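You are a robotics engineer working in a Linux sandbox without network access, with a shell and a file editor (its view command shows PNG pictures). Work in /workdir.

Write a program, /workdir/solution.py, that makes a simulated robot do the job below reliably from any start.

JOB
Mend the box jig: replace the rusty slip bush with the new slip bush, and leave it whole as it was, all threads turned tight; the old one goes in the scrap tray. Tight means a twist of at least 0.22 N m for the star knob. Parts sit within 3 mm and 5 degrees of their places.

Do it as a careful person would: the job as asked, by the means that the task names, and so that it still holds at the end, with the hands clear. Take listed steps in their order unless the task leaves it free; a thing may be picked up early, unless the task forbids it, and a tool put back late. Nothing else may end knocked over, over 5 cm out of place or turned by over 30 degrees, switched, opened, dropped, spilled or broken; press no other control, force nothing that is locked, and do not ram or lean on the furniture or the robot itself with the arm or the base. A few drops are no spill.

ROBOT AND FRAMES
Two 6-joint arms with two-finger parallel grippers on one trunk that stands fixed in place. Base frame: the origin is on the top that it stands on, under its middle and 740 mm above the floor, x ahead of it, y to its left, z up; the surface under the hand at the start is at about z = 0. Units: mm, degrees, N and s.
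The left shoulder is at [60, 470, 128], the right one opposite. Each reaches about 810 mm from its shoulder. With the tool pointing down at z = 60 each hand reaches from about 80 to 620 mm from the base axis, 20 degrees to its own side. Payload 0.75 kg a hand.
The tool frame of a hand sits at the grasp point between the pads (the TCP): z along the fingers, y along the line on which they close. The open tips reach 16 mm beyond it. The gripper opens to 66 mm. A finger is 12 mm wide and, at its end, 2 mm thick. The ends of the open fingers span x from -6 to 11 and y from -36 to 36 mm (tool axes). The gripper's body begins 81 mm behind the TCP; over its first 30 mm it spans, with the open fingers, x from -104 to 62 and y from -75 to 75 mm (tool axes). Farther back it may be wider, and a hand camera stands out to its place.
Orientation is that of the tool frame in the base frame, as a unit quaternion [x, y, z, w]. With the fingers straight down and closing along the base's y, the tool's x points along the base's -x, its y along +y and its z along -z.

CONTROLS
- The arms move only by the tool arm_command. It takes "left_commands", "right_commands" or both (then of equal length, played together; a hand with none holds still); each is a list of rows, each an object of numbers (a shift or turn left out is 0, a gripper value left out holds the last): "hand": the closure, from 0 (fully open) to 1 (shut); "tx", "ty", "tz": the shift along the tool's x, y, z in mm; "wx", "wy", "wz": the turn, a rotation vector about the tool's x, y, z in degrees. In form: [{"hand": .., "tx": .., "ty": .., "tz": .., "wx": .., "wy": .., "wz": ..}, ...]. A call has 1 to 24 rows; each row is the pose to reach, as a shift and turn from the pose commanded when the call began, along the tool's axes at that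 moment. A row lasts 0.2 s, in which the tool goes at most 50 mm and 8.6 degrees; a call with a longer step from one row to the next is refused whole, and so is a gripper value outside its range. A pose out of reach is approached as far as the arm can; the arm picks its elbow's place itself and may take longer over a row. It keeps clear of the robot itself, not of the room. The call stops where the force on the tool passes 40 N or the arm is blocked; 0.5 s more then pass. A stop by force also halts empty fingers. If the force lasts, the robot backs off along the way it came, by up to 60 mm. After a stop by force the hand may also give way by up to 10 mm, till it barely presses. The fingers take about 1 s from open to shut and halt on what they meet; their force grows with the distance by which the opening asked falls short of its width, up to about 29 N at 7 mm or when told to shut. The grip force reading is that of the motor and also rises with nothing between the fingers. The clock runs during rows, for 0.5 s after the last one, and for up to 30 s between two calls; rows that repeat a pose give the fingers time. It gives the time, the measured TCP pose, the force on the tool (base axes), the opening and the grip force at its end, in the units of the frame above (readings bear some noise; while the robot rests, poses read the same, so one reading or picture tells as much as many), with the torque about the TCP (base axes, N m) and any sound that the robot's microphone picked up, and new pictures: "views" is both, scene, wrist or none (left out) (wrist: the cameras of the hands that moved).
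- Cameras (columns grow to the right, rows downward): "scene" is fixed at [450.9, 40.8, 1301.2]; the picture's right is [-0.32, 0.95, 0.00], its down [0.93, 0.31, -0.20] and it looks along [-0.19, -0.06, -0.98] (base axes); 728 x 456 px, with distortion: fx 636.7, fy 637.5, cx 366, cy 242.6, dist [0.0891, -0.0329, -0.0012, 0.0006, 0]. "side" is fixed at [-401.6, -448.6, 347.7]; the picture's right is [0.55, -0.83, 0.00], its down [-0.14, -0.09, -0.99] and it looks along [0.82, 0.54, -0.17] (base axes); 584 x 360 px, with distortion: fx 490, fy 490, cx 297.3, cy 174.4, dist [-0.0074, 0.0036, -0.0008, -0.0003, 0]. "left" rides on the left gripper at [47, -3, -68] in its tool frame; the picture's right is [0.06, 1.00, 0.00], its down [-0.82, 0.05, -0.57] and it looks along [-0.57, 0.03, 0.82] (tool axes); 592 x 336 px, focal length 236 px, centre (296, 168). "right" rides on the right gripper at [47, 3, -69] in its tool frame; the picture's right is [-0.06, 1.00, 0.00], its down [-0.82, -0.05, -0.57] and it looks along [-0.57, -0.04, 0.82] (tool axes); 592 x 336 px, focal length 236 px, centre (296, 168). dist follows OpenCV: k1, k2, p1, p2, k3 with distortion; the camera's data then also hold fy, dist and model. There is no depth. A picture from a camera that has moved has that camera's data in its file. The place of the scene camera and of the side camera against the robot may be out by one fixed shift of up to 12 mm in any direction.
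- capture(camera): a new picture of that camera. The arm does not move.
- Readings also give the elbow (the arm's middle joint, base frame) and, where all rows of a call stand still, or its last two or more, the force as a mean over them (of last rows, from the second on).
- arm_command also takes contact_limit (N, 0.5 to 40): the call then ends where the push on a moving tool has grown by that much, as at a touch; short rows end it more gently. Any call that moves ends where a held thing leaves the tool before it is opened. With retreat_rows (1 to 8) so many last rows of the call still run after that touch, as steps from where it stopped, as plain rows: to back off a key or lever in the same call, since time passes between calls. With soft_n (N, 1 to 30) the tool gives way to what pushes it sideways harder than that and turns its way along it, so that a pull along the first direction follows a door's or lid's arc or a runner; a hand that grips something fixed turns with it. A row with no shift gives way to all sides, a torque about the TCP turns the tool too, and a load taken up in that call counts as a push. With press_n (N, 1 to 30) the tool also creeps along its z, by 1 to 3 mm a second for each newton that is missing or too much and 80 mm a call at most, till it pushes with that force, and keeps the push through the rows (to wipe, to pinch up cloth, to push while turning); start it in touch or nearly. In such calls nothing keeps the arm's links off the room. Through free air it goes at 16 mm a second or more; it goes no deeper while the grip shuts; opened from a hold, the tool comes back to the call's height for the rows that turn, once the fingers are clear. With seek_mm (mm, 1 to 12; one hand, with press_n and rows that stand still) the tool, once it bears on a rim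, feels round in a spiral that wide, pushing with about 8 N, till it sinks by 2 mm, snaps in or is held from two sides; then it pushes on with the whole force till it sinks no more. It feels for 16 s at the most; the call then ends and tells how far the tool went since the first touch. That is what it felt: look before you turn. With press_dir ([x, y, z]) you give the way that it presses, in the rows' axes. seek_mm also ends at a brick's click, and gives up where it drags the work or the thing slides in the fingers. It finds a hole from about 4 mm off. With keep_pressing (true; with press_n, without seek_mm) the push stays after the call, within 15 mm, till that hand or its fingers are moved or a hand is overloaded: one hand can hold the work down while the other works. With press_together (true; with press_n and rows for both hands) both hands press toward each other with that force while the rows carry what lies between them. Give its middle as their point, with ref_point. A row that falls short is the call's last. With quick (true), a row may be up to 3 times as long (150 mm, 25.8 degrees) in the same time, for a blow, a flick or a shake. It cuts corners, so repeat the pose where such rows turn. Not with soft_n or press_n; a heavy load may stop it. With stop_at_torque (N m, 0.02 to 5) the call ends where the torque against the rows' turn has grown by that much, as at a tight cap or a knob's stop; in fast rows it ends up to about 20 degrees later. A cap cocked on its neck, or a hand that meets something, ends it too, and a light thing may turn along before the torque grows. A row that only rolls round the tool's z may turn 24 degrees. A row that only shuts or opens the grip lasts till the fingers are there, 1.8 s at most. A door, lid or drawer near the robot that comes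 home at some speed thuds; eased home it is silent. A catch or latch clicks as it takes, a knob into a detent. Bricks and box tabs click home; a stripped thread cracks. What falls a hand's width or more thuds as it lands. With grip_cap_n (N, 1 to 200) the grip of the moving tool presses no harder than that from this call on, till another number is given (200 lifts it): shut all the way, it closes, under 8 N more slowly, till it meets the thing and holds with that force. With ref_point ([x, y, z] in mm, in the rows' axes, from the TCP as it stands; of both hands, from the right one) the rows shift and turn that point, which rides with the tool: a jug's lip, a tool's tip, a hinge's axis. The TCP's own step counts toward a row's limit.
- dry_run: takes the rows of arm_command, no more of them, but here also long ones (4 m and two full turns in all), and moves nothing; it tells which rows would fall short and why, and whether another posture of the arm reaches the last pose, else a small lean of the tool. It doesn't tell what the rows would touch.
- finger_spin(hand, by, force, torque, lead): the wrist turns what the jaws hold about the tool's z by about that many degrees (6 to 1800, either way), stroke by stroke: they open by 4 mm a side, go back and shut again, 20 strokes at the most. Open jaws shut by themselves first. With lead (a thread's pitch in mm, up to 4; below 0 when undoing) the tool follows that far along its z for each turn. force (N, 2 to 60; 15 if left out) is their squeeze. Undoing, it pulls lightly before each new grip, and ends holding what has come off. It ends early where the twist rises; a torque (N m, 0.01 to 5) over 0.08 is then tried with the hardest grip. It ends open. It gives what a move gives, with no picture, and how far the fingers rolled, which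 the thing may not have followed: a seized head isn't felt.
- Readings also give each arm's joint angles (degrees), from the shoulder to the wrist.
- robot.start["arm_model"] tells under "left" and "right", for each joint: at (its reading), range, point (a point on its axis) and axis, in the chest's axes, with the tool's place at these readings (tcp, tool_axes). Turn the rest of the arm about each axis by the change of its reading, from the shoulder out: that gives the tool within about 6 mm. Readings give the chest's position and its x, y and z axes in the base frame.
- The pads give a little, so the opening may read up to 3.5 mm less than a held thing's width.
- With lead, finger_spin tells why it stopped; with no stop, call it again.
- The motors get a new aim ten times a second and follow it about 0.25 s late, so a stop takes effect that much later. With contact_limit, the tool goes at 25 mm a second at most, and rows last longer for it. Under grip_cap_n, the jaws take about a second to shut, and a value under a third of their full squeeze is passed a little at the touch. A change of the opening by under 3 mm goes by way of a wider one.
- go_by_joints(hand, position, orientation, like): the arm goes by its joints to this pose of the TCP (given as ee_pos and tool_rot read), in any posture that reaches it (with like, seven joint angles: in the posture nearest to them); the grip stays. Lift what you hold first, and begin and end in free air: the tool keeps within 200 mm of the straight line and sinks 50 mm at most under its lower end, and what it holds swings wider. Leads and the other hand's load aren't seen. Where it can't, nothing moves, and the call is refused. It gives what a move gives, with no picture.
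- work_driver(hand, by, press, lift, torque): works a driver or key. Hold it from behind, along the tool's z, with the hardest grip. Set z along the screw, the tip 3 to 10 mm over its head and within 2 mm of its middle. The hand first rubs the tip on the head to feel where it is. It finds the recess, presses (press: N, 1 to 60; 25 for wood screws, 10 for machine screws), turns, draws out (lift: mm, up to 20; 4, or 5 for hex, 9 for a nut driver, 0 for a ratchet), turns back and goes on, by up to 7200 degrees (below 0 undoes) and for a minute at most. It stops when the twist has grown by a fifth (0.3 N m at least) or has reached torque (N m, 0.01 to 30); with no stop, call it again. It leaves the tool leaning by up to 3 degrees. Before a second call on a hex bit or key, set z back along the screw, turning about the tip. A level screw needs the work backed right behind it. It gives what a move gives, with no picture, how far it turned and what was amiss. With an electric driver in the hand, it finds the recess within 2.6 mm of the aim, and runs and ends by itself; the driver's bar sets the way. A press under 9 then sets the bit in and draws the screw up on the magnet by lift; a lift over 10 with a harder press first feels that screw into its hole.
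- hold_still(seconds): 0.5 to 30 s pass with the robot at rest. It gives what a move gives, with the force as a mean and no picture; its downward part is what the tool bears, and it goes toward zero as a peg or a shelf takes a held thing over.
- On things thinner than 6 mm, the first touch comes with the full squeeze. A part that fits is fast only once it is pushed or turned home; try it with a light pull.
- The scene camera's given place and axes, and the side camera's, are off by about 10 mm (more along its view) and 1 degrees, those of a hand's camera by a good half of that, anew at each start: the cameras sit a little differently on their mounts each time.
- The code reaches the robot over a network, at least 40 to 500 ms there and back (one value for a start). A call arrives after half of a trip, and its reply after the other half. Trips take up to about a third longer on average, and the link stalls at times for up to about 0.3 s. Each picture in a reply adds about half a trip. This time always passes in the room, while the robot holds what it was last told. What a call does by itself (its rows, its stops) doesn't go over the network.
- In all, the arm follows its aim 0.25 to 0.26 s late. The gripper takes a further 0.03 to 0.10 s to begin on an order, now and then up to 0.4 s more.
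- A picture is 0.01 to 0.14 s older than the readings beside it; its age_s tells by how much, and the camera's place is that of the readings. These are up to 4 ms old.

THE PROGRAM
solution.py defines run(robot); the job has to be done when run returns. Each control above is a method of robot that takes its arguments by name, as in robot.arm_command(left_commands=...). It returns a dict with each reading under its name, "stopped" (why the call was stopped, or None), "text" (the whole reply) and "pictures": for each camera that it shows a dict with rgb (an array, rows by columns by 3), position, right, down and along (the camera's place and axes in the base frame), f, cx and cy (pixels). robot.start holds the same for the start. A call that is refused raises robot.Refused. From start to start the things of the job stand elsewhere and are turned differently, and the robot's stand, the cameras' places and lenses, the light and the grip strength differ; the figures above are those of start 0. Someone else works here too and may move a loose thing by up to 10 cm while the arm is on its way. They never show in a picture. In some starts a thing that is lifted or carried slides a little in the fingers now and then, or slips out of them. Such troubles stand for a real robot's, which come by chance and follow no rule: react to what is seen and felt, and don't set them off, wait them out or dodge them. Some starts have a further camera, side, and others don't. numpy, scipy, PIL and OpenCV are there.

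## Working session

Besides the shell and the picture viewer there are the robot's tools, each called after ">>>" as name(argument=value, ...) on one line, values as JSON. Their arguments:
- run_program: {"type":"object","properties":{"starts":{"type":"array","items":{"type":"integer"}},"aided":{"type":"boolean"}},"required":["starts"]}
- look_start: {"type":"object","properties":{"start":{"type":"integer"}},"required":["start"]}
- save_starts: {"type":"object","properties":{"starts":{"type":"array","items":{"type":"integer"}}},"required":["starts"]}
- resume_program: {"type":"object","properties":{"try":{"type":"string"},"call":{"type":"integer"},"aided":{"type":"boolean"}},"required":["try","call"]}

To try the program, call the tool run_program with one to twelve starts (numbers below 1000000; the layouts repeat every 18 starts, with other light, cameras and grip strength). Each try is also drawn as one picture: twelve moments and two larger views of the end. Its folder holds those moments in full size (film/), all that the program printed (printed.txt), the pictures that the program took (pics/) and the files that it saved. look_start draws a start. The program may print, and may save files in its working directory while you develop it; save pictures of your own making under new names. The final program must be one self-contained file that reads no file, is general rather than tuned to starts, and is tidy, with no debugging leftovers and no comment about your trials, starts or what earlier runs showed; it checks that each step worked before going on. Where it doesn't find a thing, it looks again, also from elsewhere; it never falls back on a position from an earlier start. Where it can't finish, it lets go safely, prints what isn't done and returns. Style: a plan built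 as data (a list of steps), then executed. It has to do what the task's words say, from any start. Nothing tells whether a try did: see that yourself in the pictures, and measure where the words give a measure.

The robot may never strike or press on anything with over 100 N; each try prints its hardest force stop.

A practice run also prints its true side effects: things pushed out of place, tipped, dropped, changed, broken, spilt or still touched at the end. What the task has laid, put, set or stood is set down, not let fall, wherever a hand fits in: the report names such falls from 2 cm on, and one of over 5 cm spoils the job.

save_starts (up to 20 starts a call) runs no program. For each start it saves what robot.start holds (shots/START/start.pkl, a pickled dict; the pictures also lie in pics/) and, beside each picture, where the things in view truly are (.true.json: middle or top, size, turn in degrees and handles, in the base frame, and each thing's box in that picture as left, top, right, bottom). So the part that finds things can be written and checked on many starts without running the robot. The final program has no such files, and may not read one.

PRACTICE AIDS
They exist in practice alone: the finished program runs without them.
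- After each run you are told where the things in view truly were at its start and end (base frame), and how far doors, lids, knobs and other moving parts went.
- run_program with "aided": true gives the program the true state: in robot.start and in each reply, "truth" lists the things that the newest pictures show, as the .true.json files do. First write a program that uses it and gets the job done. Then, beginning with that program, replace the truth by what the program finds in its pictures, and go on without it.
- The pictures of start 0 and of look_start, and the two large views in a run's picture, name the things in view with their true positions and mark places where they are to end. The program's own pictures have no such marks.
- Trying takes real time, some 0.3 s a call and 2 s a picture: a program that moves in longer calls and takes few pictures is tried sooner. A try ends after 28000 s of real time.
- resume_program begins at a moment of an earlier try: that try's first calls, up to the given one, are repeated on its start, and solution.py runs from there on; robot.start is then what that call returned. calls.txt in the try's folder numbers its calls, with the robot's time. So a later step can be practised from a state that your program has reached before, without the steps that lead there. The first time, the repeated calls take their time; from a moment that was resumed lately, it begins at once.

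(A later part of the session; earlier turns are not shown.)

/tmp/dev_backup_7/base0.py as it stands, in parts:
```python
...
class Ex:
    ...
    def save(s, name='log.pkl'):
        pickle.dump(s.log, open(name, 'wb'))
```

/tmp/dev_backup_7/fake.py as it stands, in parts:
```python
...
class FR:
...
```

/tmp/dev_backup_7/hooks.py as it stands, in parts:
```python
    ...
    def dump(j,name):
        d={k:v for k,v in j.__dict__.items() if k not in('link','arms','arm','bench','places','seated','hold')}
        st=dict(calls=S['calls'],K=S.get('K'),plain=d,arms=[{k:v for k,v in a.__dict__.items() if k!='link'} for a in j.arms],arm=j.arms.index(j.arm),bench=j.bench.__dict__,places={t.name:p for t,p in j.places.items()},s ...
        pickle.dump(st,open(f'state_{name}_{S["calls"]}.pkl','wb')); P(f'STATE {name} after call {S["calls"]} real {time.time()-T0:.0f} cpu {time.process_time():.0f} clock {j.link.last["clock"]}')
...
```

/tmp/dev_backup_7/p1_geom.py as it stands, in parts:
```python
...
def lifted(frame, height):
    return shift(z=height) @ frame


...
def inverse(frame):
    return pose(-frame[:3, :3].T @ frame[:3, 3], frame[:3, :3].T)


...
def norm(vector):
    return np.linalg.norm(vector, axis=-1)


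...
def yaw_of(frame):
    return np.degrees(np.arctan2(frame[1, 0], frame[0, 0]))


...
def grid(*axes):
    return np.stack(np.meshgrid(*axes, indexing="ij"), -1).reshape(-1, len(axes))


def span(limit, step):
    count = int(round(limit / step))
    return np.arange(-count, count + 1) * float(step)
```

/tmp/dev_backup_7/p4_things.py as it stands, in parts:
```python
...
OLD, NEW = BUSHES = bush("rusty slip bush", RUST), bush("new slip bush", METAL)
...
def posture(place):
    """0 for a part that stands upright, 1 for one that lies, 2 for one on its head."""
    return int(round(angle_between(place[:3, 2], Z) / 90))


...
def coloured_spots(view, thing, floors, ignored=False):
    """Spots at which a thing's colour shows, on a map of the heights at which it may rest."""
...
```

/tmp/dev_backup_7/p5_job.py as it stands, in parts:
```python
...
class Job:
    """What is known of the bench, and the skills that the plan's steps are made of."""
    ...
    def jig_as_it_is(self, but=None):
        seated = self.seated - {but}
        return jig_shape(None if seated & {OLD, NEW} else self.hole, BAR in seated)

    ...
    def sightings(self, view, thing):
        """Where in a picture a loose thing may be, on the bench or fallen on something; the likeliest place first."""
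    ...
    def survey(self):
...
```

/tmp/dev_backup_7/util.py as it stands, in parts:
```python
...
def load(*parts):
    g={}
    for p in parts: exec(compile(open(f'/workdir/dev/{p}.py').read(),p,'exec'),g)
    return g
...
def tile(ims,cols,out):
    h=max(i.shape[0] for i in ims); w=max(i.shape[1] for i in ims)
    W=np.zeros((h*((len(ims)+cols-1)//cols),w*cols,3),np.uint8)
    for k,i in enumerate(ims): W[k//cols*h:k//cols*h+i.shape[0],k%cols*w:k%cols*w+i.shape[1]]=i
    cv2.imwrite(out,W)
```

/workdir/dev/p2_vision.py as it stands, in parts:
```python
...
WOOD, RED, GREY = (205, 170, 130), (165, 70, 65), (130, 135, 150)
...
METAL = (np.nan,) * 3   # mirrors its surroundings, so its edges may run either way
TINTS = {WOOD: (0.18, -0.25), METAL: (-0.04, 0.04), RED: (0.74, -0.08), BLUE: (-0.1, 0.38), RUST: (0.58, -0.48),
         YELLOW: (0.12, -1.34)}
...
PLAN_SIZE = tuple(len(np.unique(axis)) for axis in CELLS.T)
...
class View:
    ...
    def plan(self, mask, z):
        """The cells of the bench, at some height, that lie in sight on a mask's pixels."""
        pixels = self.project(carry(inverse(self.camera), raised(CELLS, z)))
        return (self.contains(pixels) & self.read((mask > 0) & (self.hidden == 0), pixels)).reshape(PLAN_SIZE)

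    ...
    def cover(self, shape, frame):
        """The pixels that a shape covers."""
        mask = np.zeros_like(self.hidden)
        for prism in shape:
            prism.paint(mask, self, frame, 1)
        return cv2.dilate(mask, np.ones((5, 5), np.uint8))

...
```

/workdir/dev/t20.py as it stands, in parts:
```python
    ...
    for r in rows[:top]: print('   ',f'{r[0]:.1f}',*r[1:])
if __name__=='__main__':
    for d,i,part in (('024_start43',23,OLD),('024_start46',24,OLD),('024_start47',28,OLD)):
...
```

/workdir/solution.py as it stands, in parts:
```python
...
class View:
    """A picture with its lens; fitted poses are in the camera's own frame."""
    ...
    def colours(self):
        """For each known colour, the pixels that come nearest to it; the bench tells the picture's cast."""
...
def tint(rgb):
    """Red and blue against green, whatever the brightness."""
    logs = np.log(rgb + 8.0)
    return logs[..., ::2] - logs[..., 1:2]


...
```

View /workdir/runs/034_start1008/pics/006_scene.png

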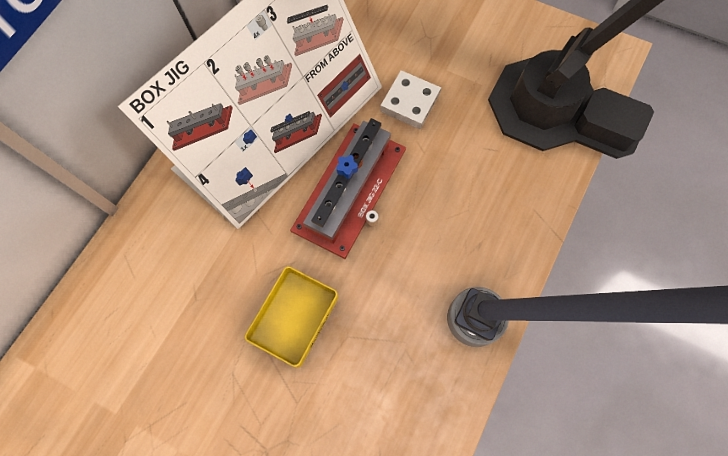

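```bash
cd /workdir/dev; cat fake.py; cat build.sh; cat > /tmp/t1008.py <<'E'
import sys, json, numpy as np, cv2
sys.path.insert(0,'/workdir')
import solution as S
from PIL import Image
def pic(path):
    d=json.load(open(path+'.json')); d['rgb']=np.array(Image.open(path+'.png').convert('RGB')); return d
d=pic('/workdir/runs/034_start1008/pics/006_scene'); print({k:v for k,v in d.items() if k!='rgb'})
v=S.View(d)
t=S.tint(v.smooth)
for y in range(208,226,2):
    print(' '.join('%3d,%3d,%3d'%tuple(v.smooth[y,x]) for x in range(365,381,2)))
print('wood',np.median(t[300:400,100:200].reshape(-1,2),0), np.median(v.smooth[300:400,100:200].reshape(-1,3),0))
print('bush',t[213,369], 'leaflet', t[150,240], v.smooth[150,240], 'block', t[97,410], v.smooth[97,410])
out=np.zeros_like(d['rgb'])
for c,m in v.colours.items():
    out[m]=(255,255,255) if c is S.METAL else c
Image.fromarray(np.hstack([d['rgb'],out])).save('/tmp/m.png')
E
python /tmp/t1008.py
```

```text
import sys,re; sys.path.insert(0,'/workdir/dev')
from util import *
g=load('p1_geom','p2_vision','p3_arm','p4_things','p5_job'); globals().update({k:v for k,v in g.items() if not k.startswith('__')})
things={t.name:t for t in (OLD,NEW,BAR,KNOB,TRAY)}
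class FR:
    class Refused(Exception): pass
def fake(d,state=None):
    d=d if d.startswith('/') else '/workdir/runs/'+d
    fs=sorted(glob.glob(d+'/state_*.pkl'),key=lambda f:int(f[:-4].split('_')[-1]))
    st=pickle.load(open(fs[-1] if state is None else f'{d}/state_{state}.pkl','rb'))
    s=int(d.split('start')[-1]); r=FR(); r.start=dict(pickle.load(open('/workdir/shots/0/start.pkl','rb'))); r.start.update(st['start'])
    j=Job(r); j.__dict__.update(st['plain'])
    for a,x in zip(j.arms,st['arms']): a.__dict__.update(x)
    j.arm=j.arms[st['arm']]; j.bench.__dict__.update(st['bench'])
    j.places={things[n]:p for n,p in st['places'].items()}; j.seated={things[n] for n in st['seated']}; j.K=st['K']
    return j
def at(j,e):
    j.places={things[n]:p for n,p in e['places'].items()}; j.seated={things[n] for n in e['seated']}; j.hole=e['hole'] or 0.0
    v=View(e['pic']); v.camera=e['camera']; v.hidden=e['hidden']; return v
def rel(j,p):
    f=inverse(j.jig)@p
    if f[2,2]<-0.3: f=f@turn(Y,180); t='v'
    else: t=''
    return t+str(np.r_[f[:3,3],yaw_of(f),angle_between(f[:3,2],Z)].round(1))
def truth(j,e,thing):
    t=[t for t in e['truth'] or [] if t['name']==thing.name and 'centre' in t]
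    return (np.array(t[0]['centre'])-j.K,t[0]['tilt']) if t else None
#!/bin/bash
cd /workdir; cat dev/p1_geom.py dev/p2_vision.py dev/p3_arm.py dev/p4_things.py dev/p5_job.py > solution.py
if [ "$1" != final ]; then printf '\n\nimport sys; sys.path.insert(0,"/workdir/dev"); import hooks, importlib; importlib.reload(hooks); hooks.install(globals())\n' >> solution.py; fi
if [ -n "$2" ]; then cat dev/$2 >> solution.py; fi
python -m py_compile solution.py && echo built
{'position': [107.7, 195.8, 929.6], 'right': [-0.8848, -0.466, 0.0], 'down': [-0.4443, 0.8436, -0.3016], 'along': [0.1405, -0.2669, -0.9534], 'f': 495.2, 'cx': 366.0, 'cy': 242.6, 'fy': 495.7, 'dist': [0.0891, -0.0329, -0.0012, 0.0006, 0], 'model': 'radial', 'age_s': 0.105}
178,130,123 152, 80, 71 152, 63, 54 151, 69, 58 131, 77, 56 144,105, 80 152,114, 85 161,123, 91
188,133,125 135, 63, 56 153, 92, 83 184,141,131 172,143,128 150,120, 98 152,115, 86 161,121, 90
136, 74, 66 187,141,133 232,210,202 225,212,205 227,214,207 219,201,188 155,125,102 162,122, 91
132, 74, 65 228,205,197 185,175,169  68, 60, 55  87, 79, 73 218,206,198 210,189,173 165,127, 98
141, 90, 82 229,213,206 138,131,125  49, 43, 37  54, 46, 39 202,191,182 226,205,190 172,136,106
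125, 73, 64 222,202,195 215,205,198 143,133,127 167,157,150 231,218,209 211,188,169 177,140,108
107, 50, 40 147,116,104 218,200,189 236,221,211 237,222,210 218,196,179 163,130,103 178,138,104
 96, 50, 35 118, 82, 64 144,113, 92 167,138,116 170,140,115 159,124, 95 161,122, 91 175,134, 99
105, 69, 51 105, 75, 54 131, 97, 73 147,111, 82 152,114, 82 160,120, 88 166,126, 94 170,130, 95
wood [ 0.25226307 -0.28314376] [230.52606 177.40462 131.5421 ]
bush [ 0.0605402  -0.03231287] leaflet [ 0.05914497 -0.06043482] [223.71712 210.40964 197.60104] block [ 0.05460978 -0.05838728] [220.55525 208.40857 196.13487]
```

View /tmp/m.png

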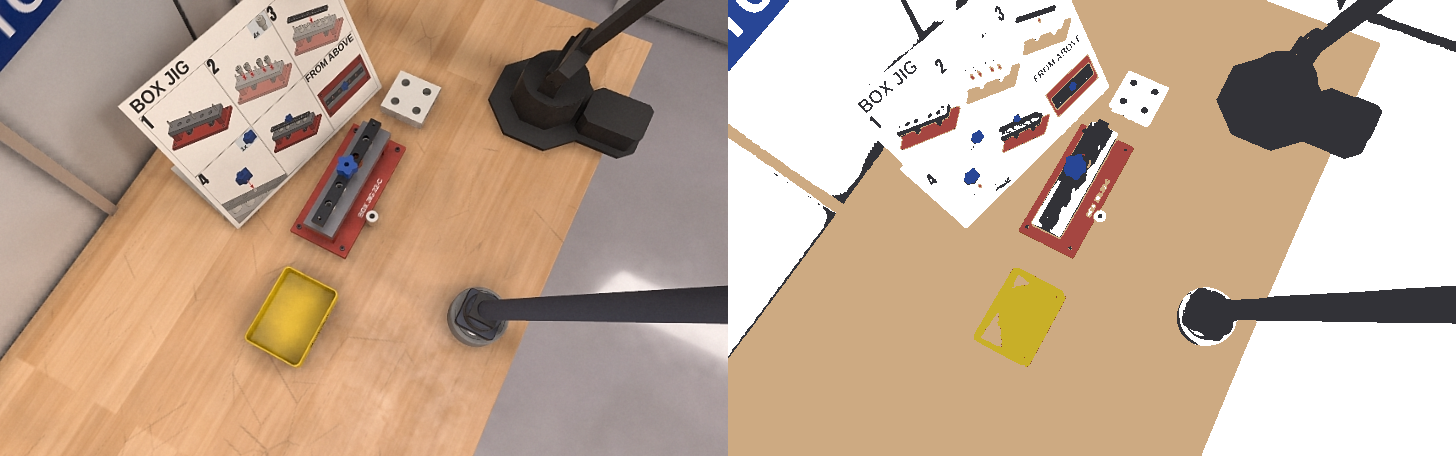

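```bash
cd /workdir/dev; cat > /tmp/t1008.py <<'E'
import sys, json, numpy as np, cv2, pickle
sys.path.insert(0,'/workdir/dev')
from fake import *
from PIL import Image
np.set_printoptions(precision=1,suppress=True)
def pic(path):
    d=json.load(open(path+'.json')); d['rgb']=np.array(Image.open(path+'.png').convert('RGB')); return d
r=FR(); r.start=dict(pickle.load(open('/workdir/shots/0/start.pkl','rb')))
j=Job(r)
def ov(n):
    v=View(pic('/workdir/runs/034_start1008/pics/%03d_scene'%n)); v.camera=lifted(v.camera,j.bench.camera_rise); return v
j.overview=lambda: ov(6)
j.survey()
print('jig',j.jig[:3,3],yaw_of(j.jig),'rise',j.bench.camera_rise, 'shoulders',[a.shoulder for a in j.arms])
v=ov(7)
floors=j.floors(NEW)
steel=v.cover(j.jig_as_it_is()[1:], inverse(v.camera)@j.jig)
for s in coloured_spots(v,NEW,np.where(floors<62,floors,np.nan),steel): print('spot',s[:3,3])
for m,p in j.sightings(v,NEW): print(round(m,2),p[:3,3],posture(p))
img=np.zeros(PLAN_SIZE+(3,),np.uint8)
img[j.bench.bare]=(200,170,130); img[np.isnan(floors)]//=2; img[j.bench.tall]=(0,0,255); img[floors==10]=(200,0,0); img[floors>=62]=(100,100,100)
sh=v.plan(v.colours[METAL],26); img[sh,1]=255
Image.fromarray(img[::-1,::-1]).resize((PLAN_SIZE[1]*3,PLAN_SIZE[0]*3),0).save('/tmp/m.png')
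E
python /tmp/t1008.py
```

```text
jig [ 321.9 -139.6    0. ] 0.17483219364090388 rise -23.666158434878184 shoulders [array([  60.1, -470.1,  127.9]), array([ 60.1, 469.9, 127.9])]
spot [ 102. -714.    0.]
spot [ -39. -714.    0.]
spot [ 258. -102.    0.]
spot [  72. -714.    0.]
spot [  42. -714.    0.]
spot [-93. 165.   0.]
spot [ -69. -717.    0.]
spot [ 132. -714.    0.]
spot [ 264. -102.   10.]
0.63 [251.3 -99.5   0. ] 0
0.62 [249.7 -96.1   9.9] 0
0.16 [ 145.8 -724.1   12.2] 1
0.16 [  41.4 -690.6   11.8] 1
0.15 [  47.9 -691.5   11.9] 1
0.13 [ -58.8 -735.1    0.3] 0
0.12 [ -21.  -726.    12.2] 1
0.11 [  92.8 -724.4   12.2] 1
0.09 [-122.7  167.8   12.1] 1
```

View /tmp/m.png

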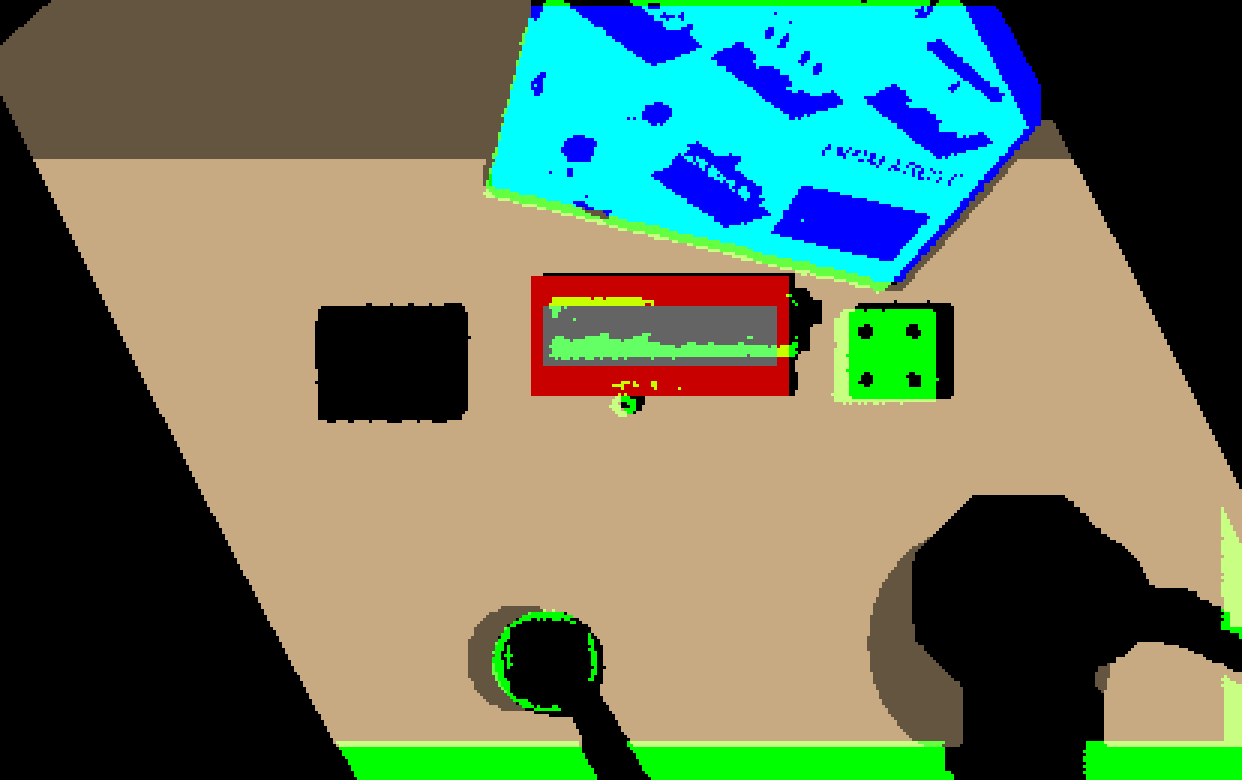

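```bash
cd /workdir; head -30 runs/034_start1008/calls.txt | cut -c1-200; python - <<'E'
from PIL import Image
import numpy as np
fs=['008','011','015','019']
ims=[np.array(Image.open(f'/workdir/runs/034_start1008/pics/{f}_right.png').convert('RGB')) for f in fs]
Image.fromarray(np.vstack([np.hstack(ims[:2]),np.hstack(ims[2:])])).save('/tmp/m.png')
E
sed -n 281,435p dev/p5_job.py
```

```text
1 1.0 s go_by_joints
2 3.6 s arm_command
3 4.6 s go_by_joints
4 7.8 s arm_command
5 7.8 s capture
6 9.6 s capture
7 15.0 s capture
8 18.4 s arm_command
9 18.4 s capture
10 20.2 s arm_command
11 22.2 s arm_command
12 22.3 s capture
13 23.6 s arm_command
14 25.8 s arm_command
15 25.9 s capture
16 27.1 s arm_command
17 28.9 s arm_command
18 29.0 s capture
19 30.7 s arm_command
20 33.4 s arm_command
21 33.5 s capture
22 34.8 s arm_command
23 36.4 s arm_command
24 36.5 s capture
25 37.7 s arm_command
26 41.0 s arm_command
27 41.0 s capture
28 42.3 s arm_command
29 45.1 s arm_command
30 45.2 s capture
                break
        return best

    def vantage(self, arm, point, height):
        """A pose above a point, or drawn back towards the shoulder, from which the hand's camera sees it."""
        obstacles, towards = self.obstacles(), unit((arm.shoulder - point) * (1, 1, 0))
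        outward = np.degrees(np.arctan2(-towards[1], -towards[0]))
        for back in (0, 50, 100, 150, 200):
            for yaw in (0, outward, 90, -90, 180) if back < 60 else (outward,):
                tool = pointing_down(point + height * Z + back * towards, yaw)
                if arm.posture_for(tool) is not None and min(room_for_hand(tool, obstacles, 0, 66)) > 25:
                    return tool
        return None

    def travel(self, goal, arm=None):
        arm = arm or self.arm
        load = surface(self.hold.part.shape, inverse(self.hold.grip)) if self.hold and self.hold.arm is arm else None
        stops = route(arm, goal, self.obstacles(), load, self.bench.cramped())
        self.go(*stops, arm=arm, pace=35 if load is None else 25)

    def go(self, *goals, arm=None, **options):
        went = (arm or self.arm).move(*goals, **options)
        self.check_load()
        if not went:
            raise Trouble(f"a move fell short ({fell_short(self.link.last)})")

    def settle(self, goal, within, pace=12.0):
        went = self.arm.settle(goal, within, pace)
        self.check_load()
        if not went:
            raise Trouble(f"the {self.arm.side} hand has met something on its way")

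    def park(self, arm):
        outward = np.sign(arm.shoulder[1])
        rest = pointing_down(arm.shoulder + (260, 30 * outward, 160), -10 * outward)
        if norm(gap(rest, arm.tool)[:3]) > 60:
            self.travel(rest, arm)

    def use(self, arm):
        """Put one arm to work: the other stands back, and this one learns its errors from the jig."""
        for other in self.arms:
            if other is not arm:
                self.park(other)
        self.arm = arm
        for offset in ((-20, 0, 230), (-60, 40, 260), (-40, -40, 210), (-100, 0, 240)):
            if arm.calibrated:
                return
            if arm.mount is None:
                arm.find_mount()
            stance = self.vantage(arm, carry(self.jig, offset) * (1, 1, 0), offset[2])
            if stance is not None:
                self.travel(stance)
                if arm.mount is not None or arm.find_mount():
                    self.look()
        if not arm.calibrated:
            raise Trouble(f"the {arm.side} hand's camera does not make out the jig")

    # Handling

    def choose(self, part, targets, leeway):
        """The arm and the grip with the most room, both at the part and at one of the targets."""
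        obstacles, place, best = self.obstacles(but=part), self.places[part], Choice(-np.inf, None, None, None)
        leeway = min(leeway, part.leeway) if part in self.seated else leeway
        for arm in sorted(self.arms, key=lambda arm: arm is not self.arm) if targets else ():
            for grip, cost in grips(part, place, targets[0], leeway):
                cost += 3 * (arm is not self.arm)
                if best.merit >= 2 * COMFORT - 1 - cost:
                    continue
                here = self.option(arm, part, grip, [place], obstacles)
                if here.merit + COMFORT - cost > best.merit:
                    there = self.option(arm, part, grip, targets, obstacles)
                    best = max(best, Choice(here.merit + there.merit - cost, arm, grip, here.place), key=by_merit)
        return best if best.arm else None

    def pick(self, part, grip, place, trusted):
        """Close in on a part, looking again on the way; tells whether it was there to be taken."""
        arm, loose, width = self.arm, part not in self.seated, girth(part, grip)
        opening = width + berth(place @ grip, width, self.obstacles(but=part))[0]
        arm.set_fingers(FULL_OPENING if loose else opening)
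        self.travel(arm.within_reach(lifted(place @ grip, 65 if loose else part.entry + 12)))
        for height, within in ((24, 2.0), (0, 1.0)) if loose else ((0, 1.0),):
            if not self.sight(part) and not trusted:
                self.miss(part, place[:3, 3])
                return False
            seen = spun_like(part, self.places[part], place)
            if norm(gap(seen, place)[:3]) > 14 or norm(gap(seen, place)[3:]) > 20:
                return False
            place = seen
            if arm.opening > opening + 2:
                arm.set_fingers(opening)
            self.settle(lifted(place @ grip, height), within)
        arm.set_fingers(0)
        if abs(arm.opening - width) > 4:
            self.let_go()
            return False
        self.lift_out(part, inverse(place) @ arm.tool)
        return True

    def lift_out(self, part, grip):
        arm, start = self.arm, self.arm.tool
        self.hold = Hold(arm, part, grip)
        arm.move(lifted(start, part.entry + 14), pace=4, free=False, contact_limit=30)
        self.check_load()
        if part in self.seated and arm.tool[2, 3] < start[2, 3] + part.entry:
            self.go(start, pace=4, free=False)
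            self.let_go()
            raise Trouble(f"the {part.name} does not come off")
        self.seated.discard(part)
        self.see_grip()

    def let_go(self, rise=32):
        """Open the fingers and draw the hand up."""
        arm, self.hold = self.arm, None
        arm.set_fingers(arm.opening + 14)
        self.go(arm.within_reach(lifted(arm.tool, rise)), pace=10)

    def resting_places(self, part, way, towards):
        """Places near a point at which a part can rest in one posture, and from which it can be taken further."""
        giver = self.arm if self.hold else self.nearest_arm(self.places[part])
        taker = self.nearest_arm(self.places.get(TRAY, self.jig) if part is OLD else self.jig)
        heading = np.degrees(np.arctan2(*(towards - giver.shoulder)[1::-1]))
        places = laid(part, self.spots(part, towards, {giver, taker}, 3.0), way, heading)
        obstacles, onward = self.obstacles(but=part), laid(part, [UPRIGHT], max(way - 1, 0), 0)[0]
        return [place for place in places
                if any(self.option(taker, part, grip, [place], obstacles).merit > COMFORT / 2
                       for grip, _ in grips(part, place, onward, 0))] or places

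    def nudge(self, part):
        """Press the shut fingertips on a loose part that cannot be gripped, and draw it towards open ground."""
        obstacles, points = self.obstacles(but=part), surface(part.shape, self.places[part])
        way, middle = shift(*way_out(part, self.places[part], obstacles)), carry(self.places[part], part.middle)
        top = np.r_[middle[:2], points[norm(points[:, :2] - middle[:2]) < 12, 2].max()]
        best = Choice(-3, None, None, None)
        for arm, yaw in product(self.arms, range(0, 360, 30)) if part not in self.seated else ():
            tool = pointing_down(top, yaw) @ shift(-4, 0, -16)
            if all(arm.posture_for(stop) is not None for stop in (way @ tool, lifted(tool, 40))):
                room = min(min(room_for_hand(stop, obstacles, 0, 0)) for stop in (tool, way @ tool))
                best = max(best, Choice(room, arm, None, tool), key=by_merit)
        if best.arm is None:
            self.miss(part, middle)
            raise Trouble(f"no hand can get at the {part.name}")
        self.use(best.arm)
        self.travel(lifted(best.place, 30))
        self.arm.set_fingers(0)
        self.miss(part, carry(way, middle))
        self.go(lifted(best.place, -6), lifted(way @ best.place, -6), pace=3, free=False)
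        self.go(lifted(self.arm.tool, 40), pace=10, free=False)

    def fetch(self, part, targets, leeway=LEAN):
        """Get a part into a hand that can take it to one of its targets, if need be by way of the bench."""
        for _ in range(8):
            missed_at = self.lost_at if self.failed else None
            if part not in self.places:
                self.find(part)
            place, stations = self.places[part], []
```

View /tmp/m.png

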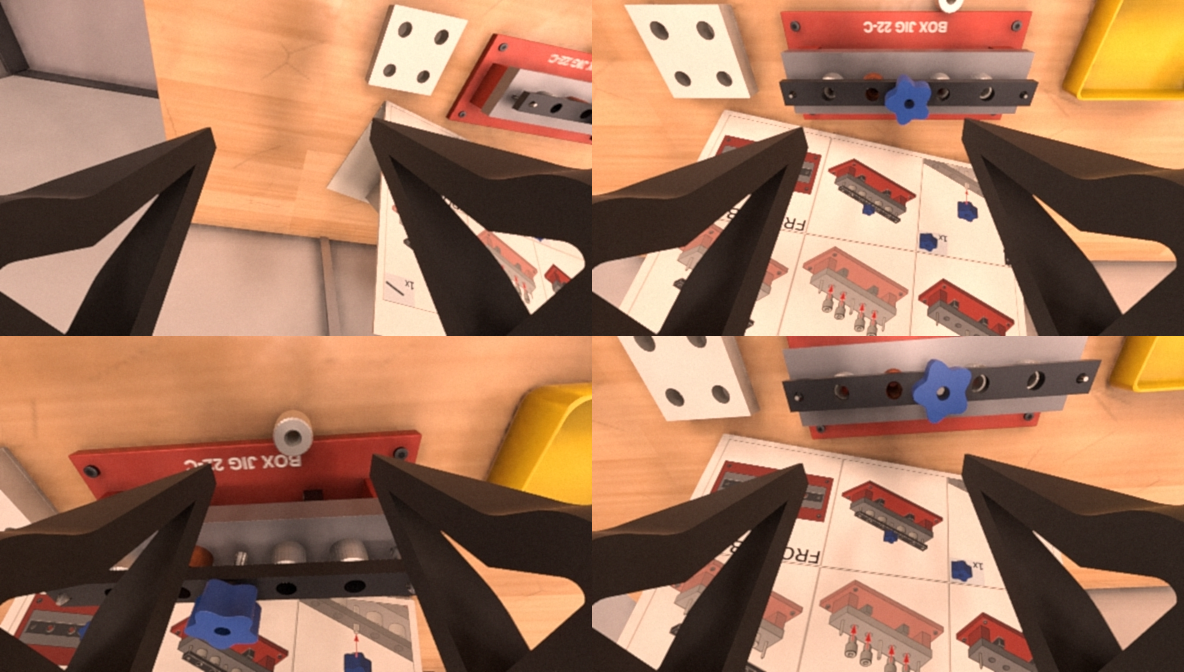

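```bash
cd /workdir/dev; cat > /tmp/t1008b.py <<'E'
import sys, json, numpy as np, cv2, pickle
sys.path.insert(0,'/workdir/dev')
from fake import *
from PIL import Image
np.set_printoptions(precision=2,suppress=True)
def pic(path):
    d=json.load(open(path+'.json')); d['rgb']=np.array(Image.open(path+'.png').convert('RGB')); return d
rows=[]
for n in ('011_right','015_right','057_left'):
    d=pic('/workdir/runs/034_start1008/pics/'+n); v=View(d); t=tint(v.smooth)
    out=np.zeros_like(d['rgb'])
    for c,m in v.colours.items(): out[m]=(255,255,255) if c is METAL else c
    rows.append(np.hstack([d['rgb'],out]))
    if n=='015_right':
        for nm,(y,x) in dict(wood=(40,200),wood2=(60,450),bush=(100,280),bush2=(112,293),plate=(190,290),leaf=(300,300),red=(140,350)).items(): print(nm,v.smooth[y,x],t[y,x])
    if n=='011_right':
        for nm,(y,x) in dict(wood=(40,150),wood2=(130,480),leaf=(300,250),block=(50,80),plate=(60,290)).items(): print(nm,v.smooth[y,x],t[y,x])
Image.fromarray(np.vstack(rows)).save('/tmp/m.png')
E
python /tmp/t1008b.py; ls; cat util.py
```

```text
wood [166.27 115.26  86.25] [ 0.35 -0.27]
wood2 [254.11 197.14 135.92] [ 0.25 -0.35]
leaf [223.47 127.77 108.42] [ 0.53 -0.15]
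block [253.61 237.59 208.36] [ 0.06 -0.13]
plate [139.34 114.11 108.  ] [ 0.19 -0.05]
wood [203.05 133.71  86.99] [ 0.4 -0.4]
wood2 [254.94 175.71 124.13] [ 0.36 -0.33]
bush [158.21 129.82 116.57] [ 0.19 -0.1 ]
bush2 [160.26 131.74 117.44] [ 0.19 -0.11]
plate [91.26 73.88 67.22] [ 0.19 -0.08]
leaf [244.42 196.87 167.49] [ 0.21 -0.15]
red [128.01  41.77  31.1 ] [ 1.01 -0.24]
__pycache__
after.sh
base0.py
brief.sh
build.sh
c1.py
c2.py
c3.py
c4.py
c5.py
crop_new.py
e1.py
e2.py
e3.py
e4.py
e5.py
e6.py
ed.py
fake.py
fing0.py
fing1.py
hooks.py
kin.py
lay.py
m1.py
m2.py
mos.py
ov.py
p1_geom.py
p2_vision.py
p3_arm.py
p4_things.py
p5_job.py
showlog.py
t1.py
t10.py
t11.py
t12.py
t13.py
t14.py
t15.py
t16.py
t17.py
t18.py
t19.py
t2.py
t20.py
t21.py
t22.py
t23.py
t24.py
t25.py
t26.py
t3.py
t4.py
t5.py
t6.py
t7.py
t8.py
t9.py
util.py
w1.py
x1.py
x2.py
x3.py
xdrop.py
xearly.py
xr.py
zoom.py
import sys, pickle, glob, time, os, json
sys.path.insert(0,'/workdir/dev')
import numpy as np, cv2
np.set_printoptions(precision=2, suppress=True, linewidth=170)
def load(*parts):
    g={}
    for p in parts: exec(compile(open(f'/workdir/dev/{p}.py').read(),p,'exec'),g)
    return g
def overlay(view, items, k=2, crop=None, gamma=0.8):
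    img=(255*(view.rgb[...,::-1]/255.)**gamma).astype(np.uint8)
    x0,y0,x1,y1=crop or (0,0,img.shape[1],img.shape[0])
    z=cv2.resize(img[y0:y1,x0:x1],None,fx=k,fy=k,interpolation=cv2.INTER_CUBIC)
    for frame,edges in items:
        if len(edges.points)==0: continue
        px,nn=view.trace(frame,edges); off,st=view.find_edges(px,nn,edges.tones,1.5)
        for p,o,s in zip(px,off,st):
            if np.isfinite(p).all():
                cv2.circle(z,tuple(np.round(((p-[x0,y0]+.5)*k-.5)*8).astype(int)),8,(0,255,0) if abs(o)<1 and s>10 else (255,0,255),-1,cv2.LINE_AA,3)
    return z
def tile(ims,cols,out):
    h=max(i.shape[0] for i in ims); w=max(i.shape[1] for i in ims)
    W=np.zeros((h*((len(ims)+cols-1)//cols),w*cols,3),np.uint8)
    for k,i in enumerate(ims): W[k//cols*h:k//cols*h+i.shape[0],k%cols*w:k%cols*w+i.shape[1]]=i
    cv2.imwrite(out,W)
```

View /tmp/m.png

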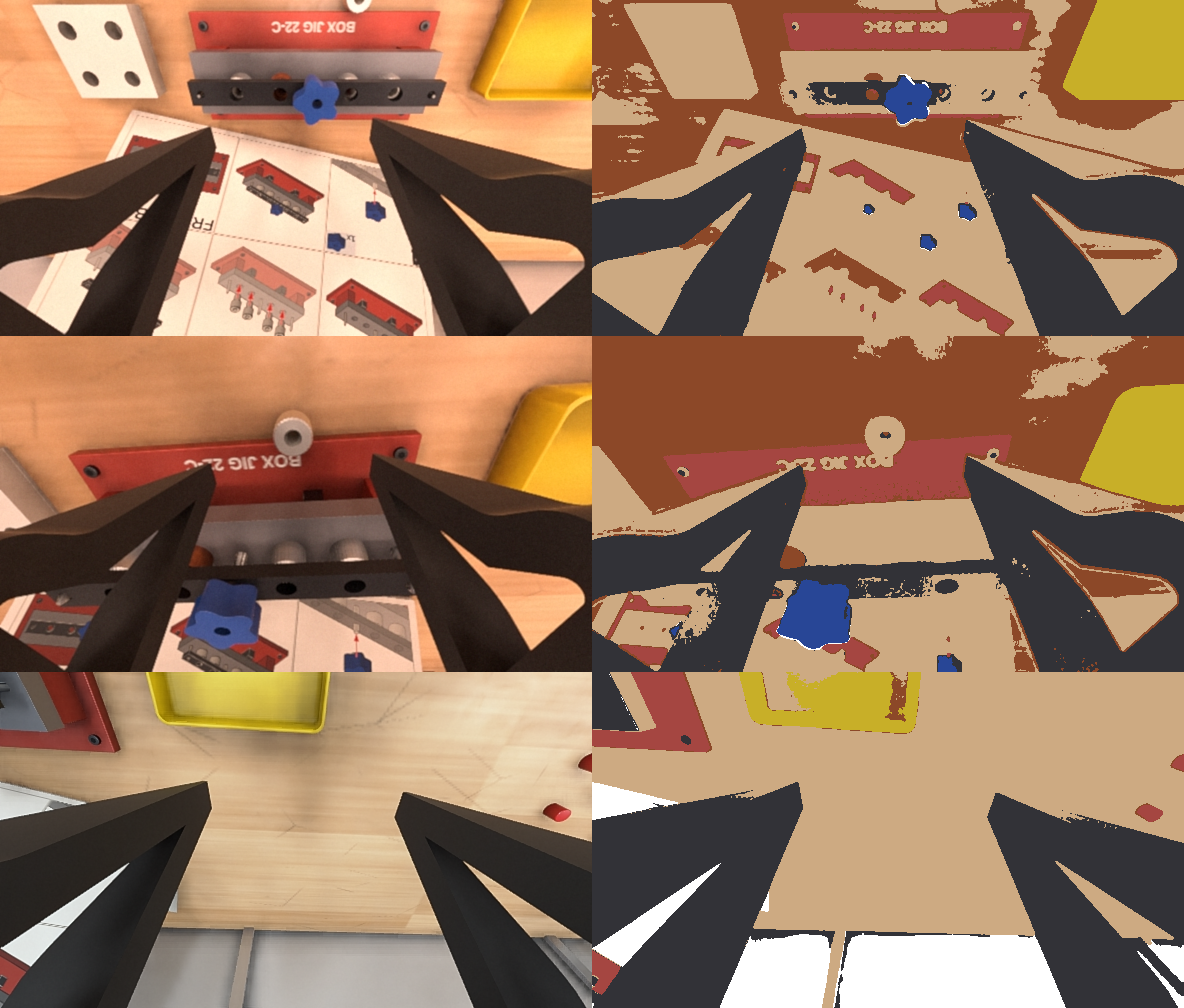

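```bash
cd /workdir/dev; ls ../runs | wc -l; ls ../shots | wc -l; cat > cast0.py <<'E'
from util import *
from PIL import Image
g=load('p1_geom','p2_vision'); tint=g['tint']
import re
out={}
files=[]
seen=set()
for d in sorted(glob.glob('/workdir/runs/*_start*'),reverse=True):
    s=int(d.split('start')[-1]); fs=sorted(glob.glob(d+'/pics/*.png'))
    if s in seen or len(fs)<25: continue
    seen.add(s); files+=[(s,f) for f in fs]
for d in glob.glob('/workdir/shots/*'):
    s=int(d.split('/')[-1])
    if s not in seen: files+=[(s,f) for f in glob.glob(d+'/pics/*.png')]
print(len(files))
for s,f in files:
    cam=f[:-4].split('_')[-1]
    if cam not in('left','right','scene'): continue
    rgb=cv2.GaussianBlur(np.array(Image.open(f).convert('RGB')).astype(np.float32),(0,0),0.6)[2::5,2::5]
    out[(s,cam,f)]=rgb.round().astype(np.uint8)
pickle.dump(out,open('/tmp/cast.pkl','wb')); print(len(out))
E
time python cast0.py
```

```text
176
98
8447
8262
real	1m21.427s
user	1m0.365s
sys	0m2.956s
```

```bash
cd /workdir/dev; cat > cast1.py <<'E'
from util import *
g=load('p1_geom','p2_vision'); globals().update({k:v for k,v in g.items() if not k.startswith('__')})
D=pickle.load(open('/tmp/cast.pkl','rb'))
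def old(sm):
    tints,light=tint(sm),sm[...,1]; burnt=sm>250; c=np.zeros(2)
    for _ in range(3):
        near=(norm(tints-c-TINTS[WOOD])<0.12)&(light>70)&~burnt.any(-1)
        if near.mean()>0.02: c=np.median(tints[near],0)-TINTS[WOOD]
    return c
CASTS=grid(span(0.3,0.03),span(0.3,0.03))
def new(sm,w=(1,0.5,0.3,0.3,0.0,0.3),sig=0.06,eps=0.03,pri=0.3):
    tints,light=tint(sm),sm[...,1]; burnt=sm>250
    lit=(light>70)&~burnt.any(-1)
    t=tints[lit]; t=t[::max(1,len(t)//600)]
    d=t[None]-CASTS[:,None]
    like=eps+sum(k*np.exp(-0.5*(norm(d-v)/sig)**2) for k,v in zip(w,TINTS.values()) if k)
    c=CASTS[np.argmax(np.log(like).mean(1)-0.5*0.2*(norm(CASTS)/pri)**2)]
    for _ in range(3):
        near=(norm(tints-c-TINTS[WOOD])<0.12)&lit
        if near.mean()>0.02: c=np.median(tints[near],0)-TINTS[WOOD]
    return c
if __name__=='__main__':
    R={}
    for (s,cam,f),im in D.items():
        sm=im.astype(np.float32); R.setdefault((s,cam),[]).append((f,old(sm),new(sm)))
    pickle.dump(R,open('/tmp/castR.pkl','wb'))
    meds=[]
    for k,L in sorted(R.items()):
        o=np.array([x[1] for x in L]); n=np.array([x[2] for x in L]); m=np.median(n,0); meds.append(m)
        bo=(norm(o-m)>0.1).sum(); bn=(norm(n-m)>0.1).sum()
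        if bo or bn or norm(m)>0.17: print(k,len(L),'median',m,'old off',bo,'new off',bn,'spread',np.percentile(norm(n-m),90).round(3))
    meds=np.array(meds); print(np.percentile(meds,[0,1,5,50,95,99,100],axis=0))
E
time python cast1.py
```

```text
(1, 'left') 10 median [ 0.1  -0.11] old off 1 new off 0 spread 0.013
(37, 'left') 80 median [ 0.11 -0.05] old off 5 new off 0 spread 0.043
(56, 'right') 55 median [0.   0.05] old off 0 new off 1 spread 0.022
(56, 'scene') 4 median [-0.12  0.19] old off 4 new off 4 spread 0.164
(212, 'left') 43 median [0.02 0.01] old off 4 new off 4 spread 0.09
(231, 'right') 56 median [0.02 0.05] old off 0 new off 1 spread 0.028
(234, 'right') 85 median [0.03 0.03] old off 0 new off 1 spread 0.033
(1008, 'right') 27 median [ 0.22 -0.13] old off 27 new off 0 spread 0.011
[[-0.12 -0.13]
 [-0.05 -0.09]
 [-0.03 -0.06]
 [ 0.02  0.  ]
 [ 0.08  0.06]
 [ 0.11  0.08]
 [ 0.22  0.19]]
real	5m54.670s
user	4m45.517s
sys	1m8.798s
```

```bash
cd /workdir/dev; cat > cast2.py <<'E'
from util import *
from PIL import Image
R=pickle.load(open('/tmp/castR.pkl','rb')); ims=[]
for k,L in sorted(R.items()):
    n=np.array([x[2] for x in L]); m=np.median(n,0)
    for f,o,c in L:
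        if np.linalg.norm(c-m)>0.1:
            print(k,f,o,c,m); ims.append(cv2.resize(cv2.imread(f),(440,250)))
tile(ims,3,'/tmp/m.png')
E
python cast2.py
```

```text
(56, 'right') /workdir/runs/020_start56/pics/019_right.png [-0.03  0.09] [-0.17  0.25] [0.   0.05]
(56, 'scene') /workdir/runs/020_start56/pics/000_scene.png [-0.03  0.06] [-0.22  0.32] [-0.12  0.19]
(56, 'scene') /workdir/runs/020_start56/pics/006_scene.png [-0.03  0.06] [-0.03  0.06] [-0.12  0.19]
(56, 'scene') /workdir/runs/020_start56/pics/007_scene.png [-0.03  0.05] [-0.21  0.32] [-0.12  0.19]
(56, 'scene') /workdir/runs/020_start56/pics/303_scene.png [-0.03  0.05] [-0.03  0.05] [-0.12  0.19]
(212, 'left') /workdir/runs/028_start212/pics/058_left.png [-0.03  0.12] [-0.04  0.12] [0.02 0.01]
(212, 'left') /workdir/runs/028_start212/pics/068_left.png [-0.03  0.1 ] [-0.03  0.11] [0.02 0.01]
(212, 'left') /workdir/runs/028_start212/pics/077_left.png [-0.03  0.1 ] [-0.03  0.11] [0.02 0.01]
(212, 'left') /workdir/runs/028_start212/pics/096_left.png [-0.02  0.11] [-0.03  0.11] [0.02 0.01]
(231, 'right') /workdir/runs/029_start231/pics/181_right.png [0.02 0.08] [-0.16  0.26] [0.02 0.05]
(234, 'right') /workdir/runs/031_start234/pics/186_right.png [0.03 0.04] [-0.14  0.24] [0.03 0.03]
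```

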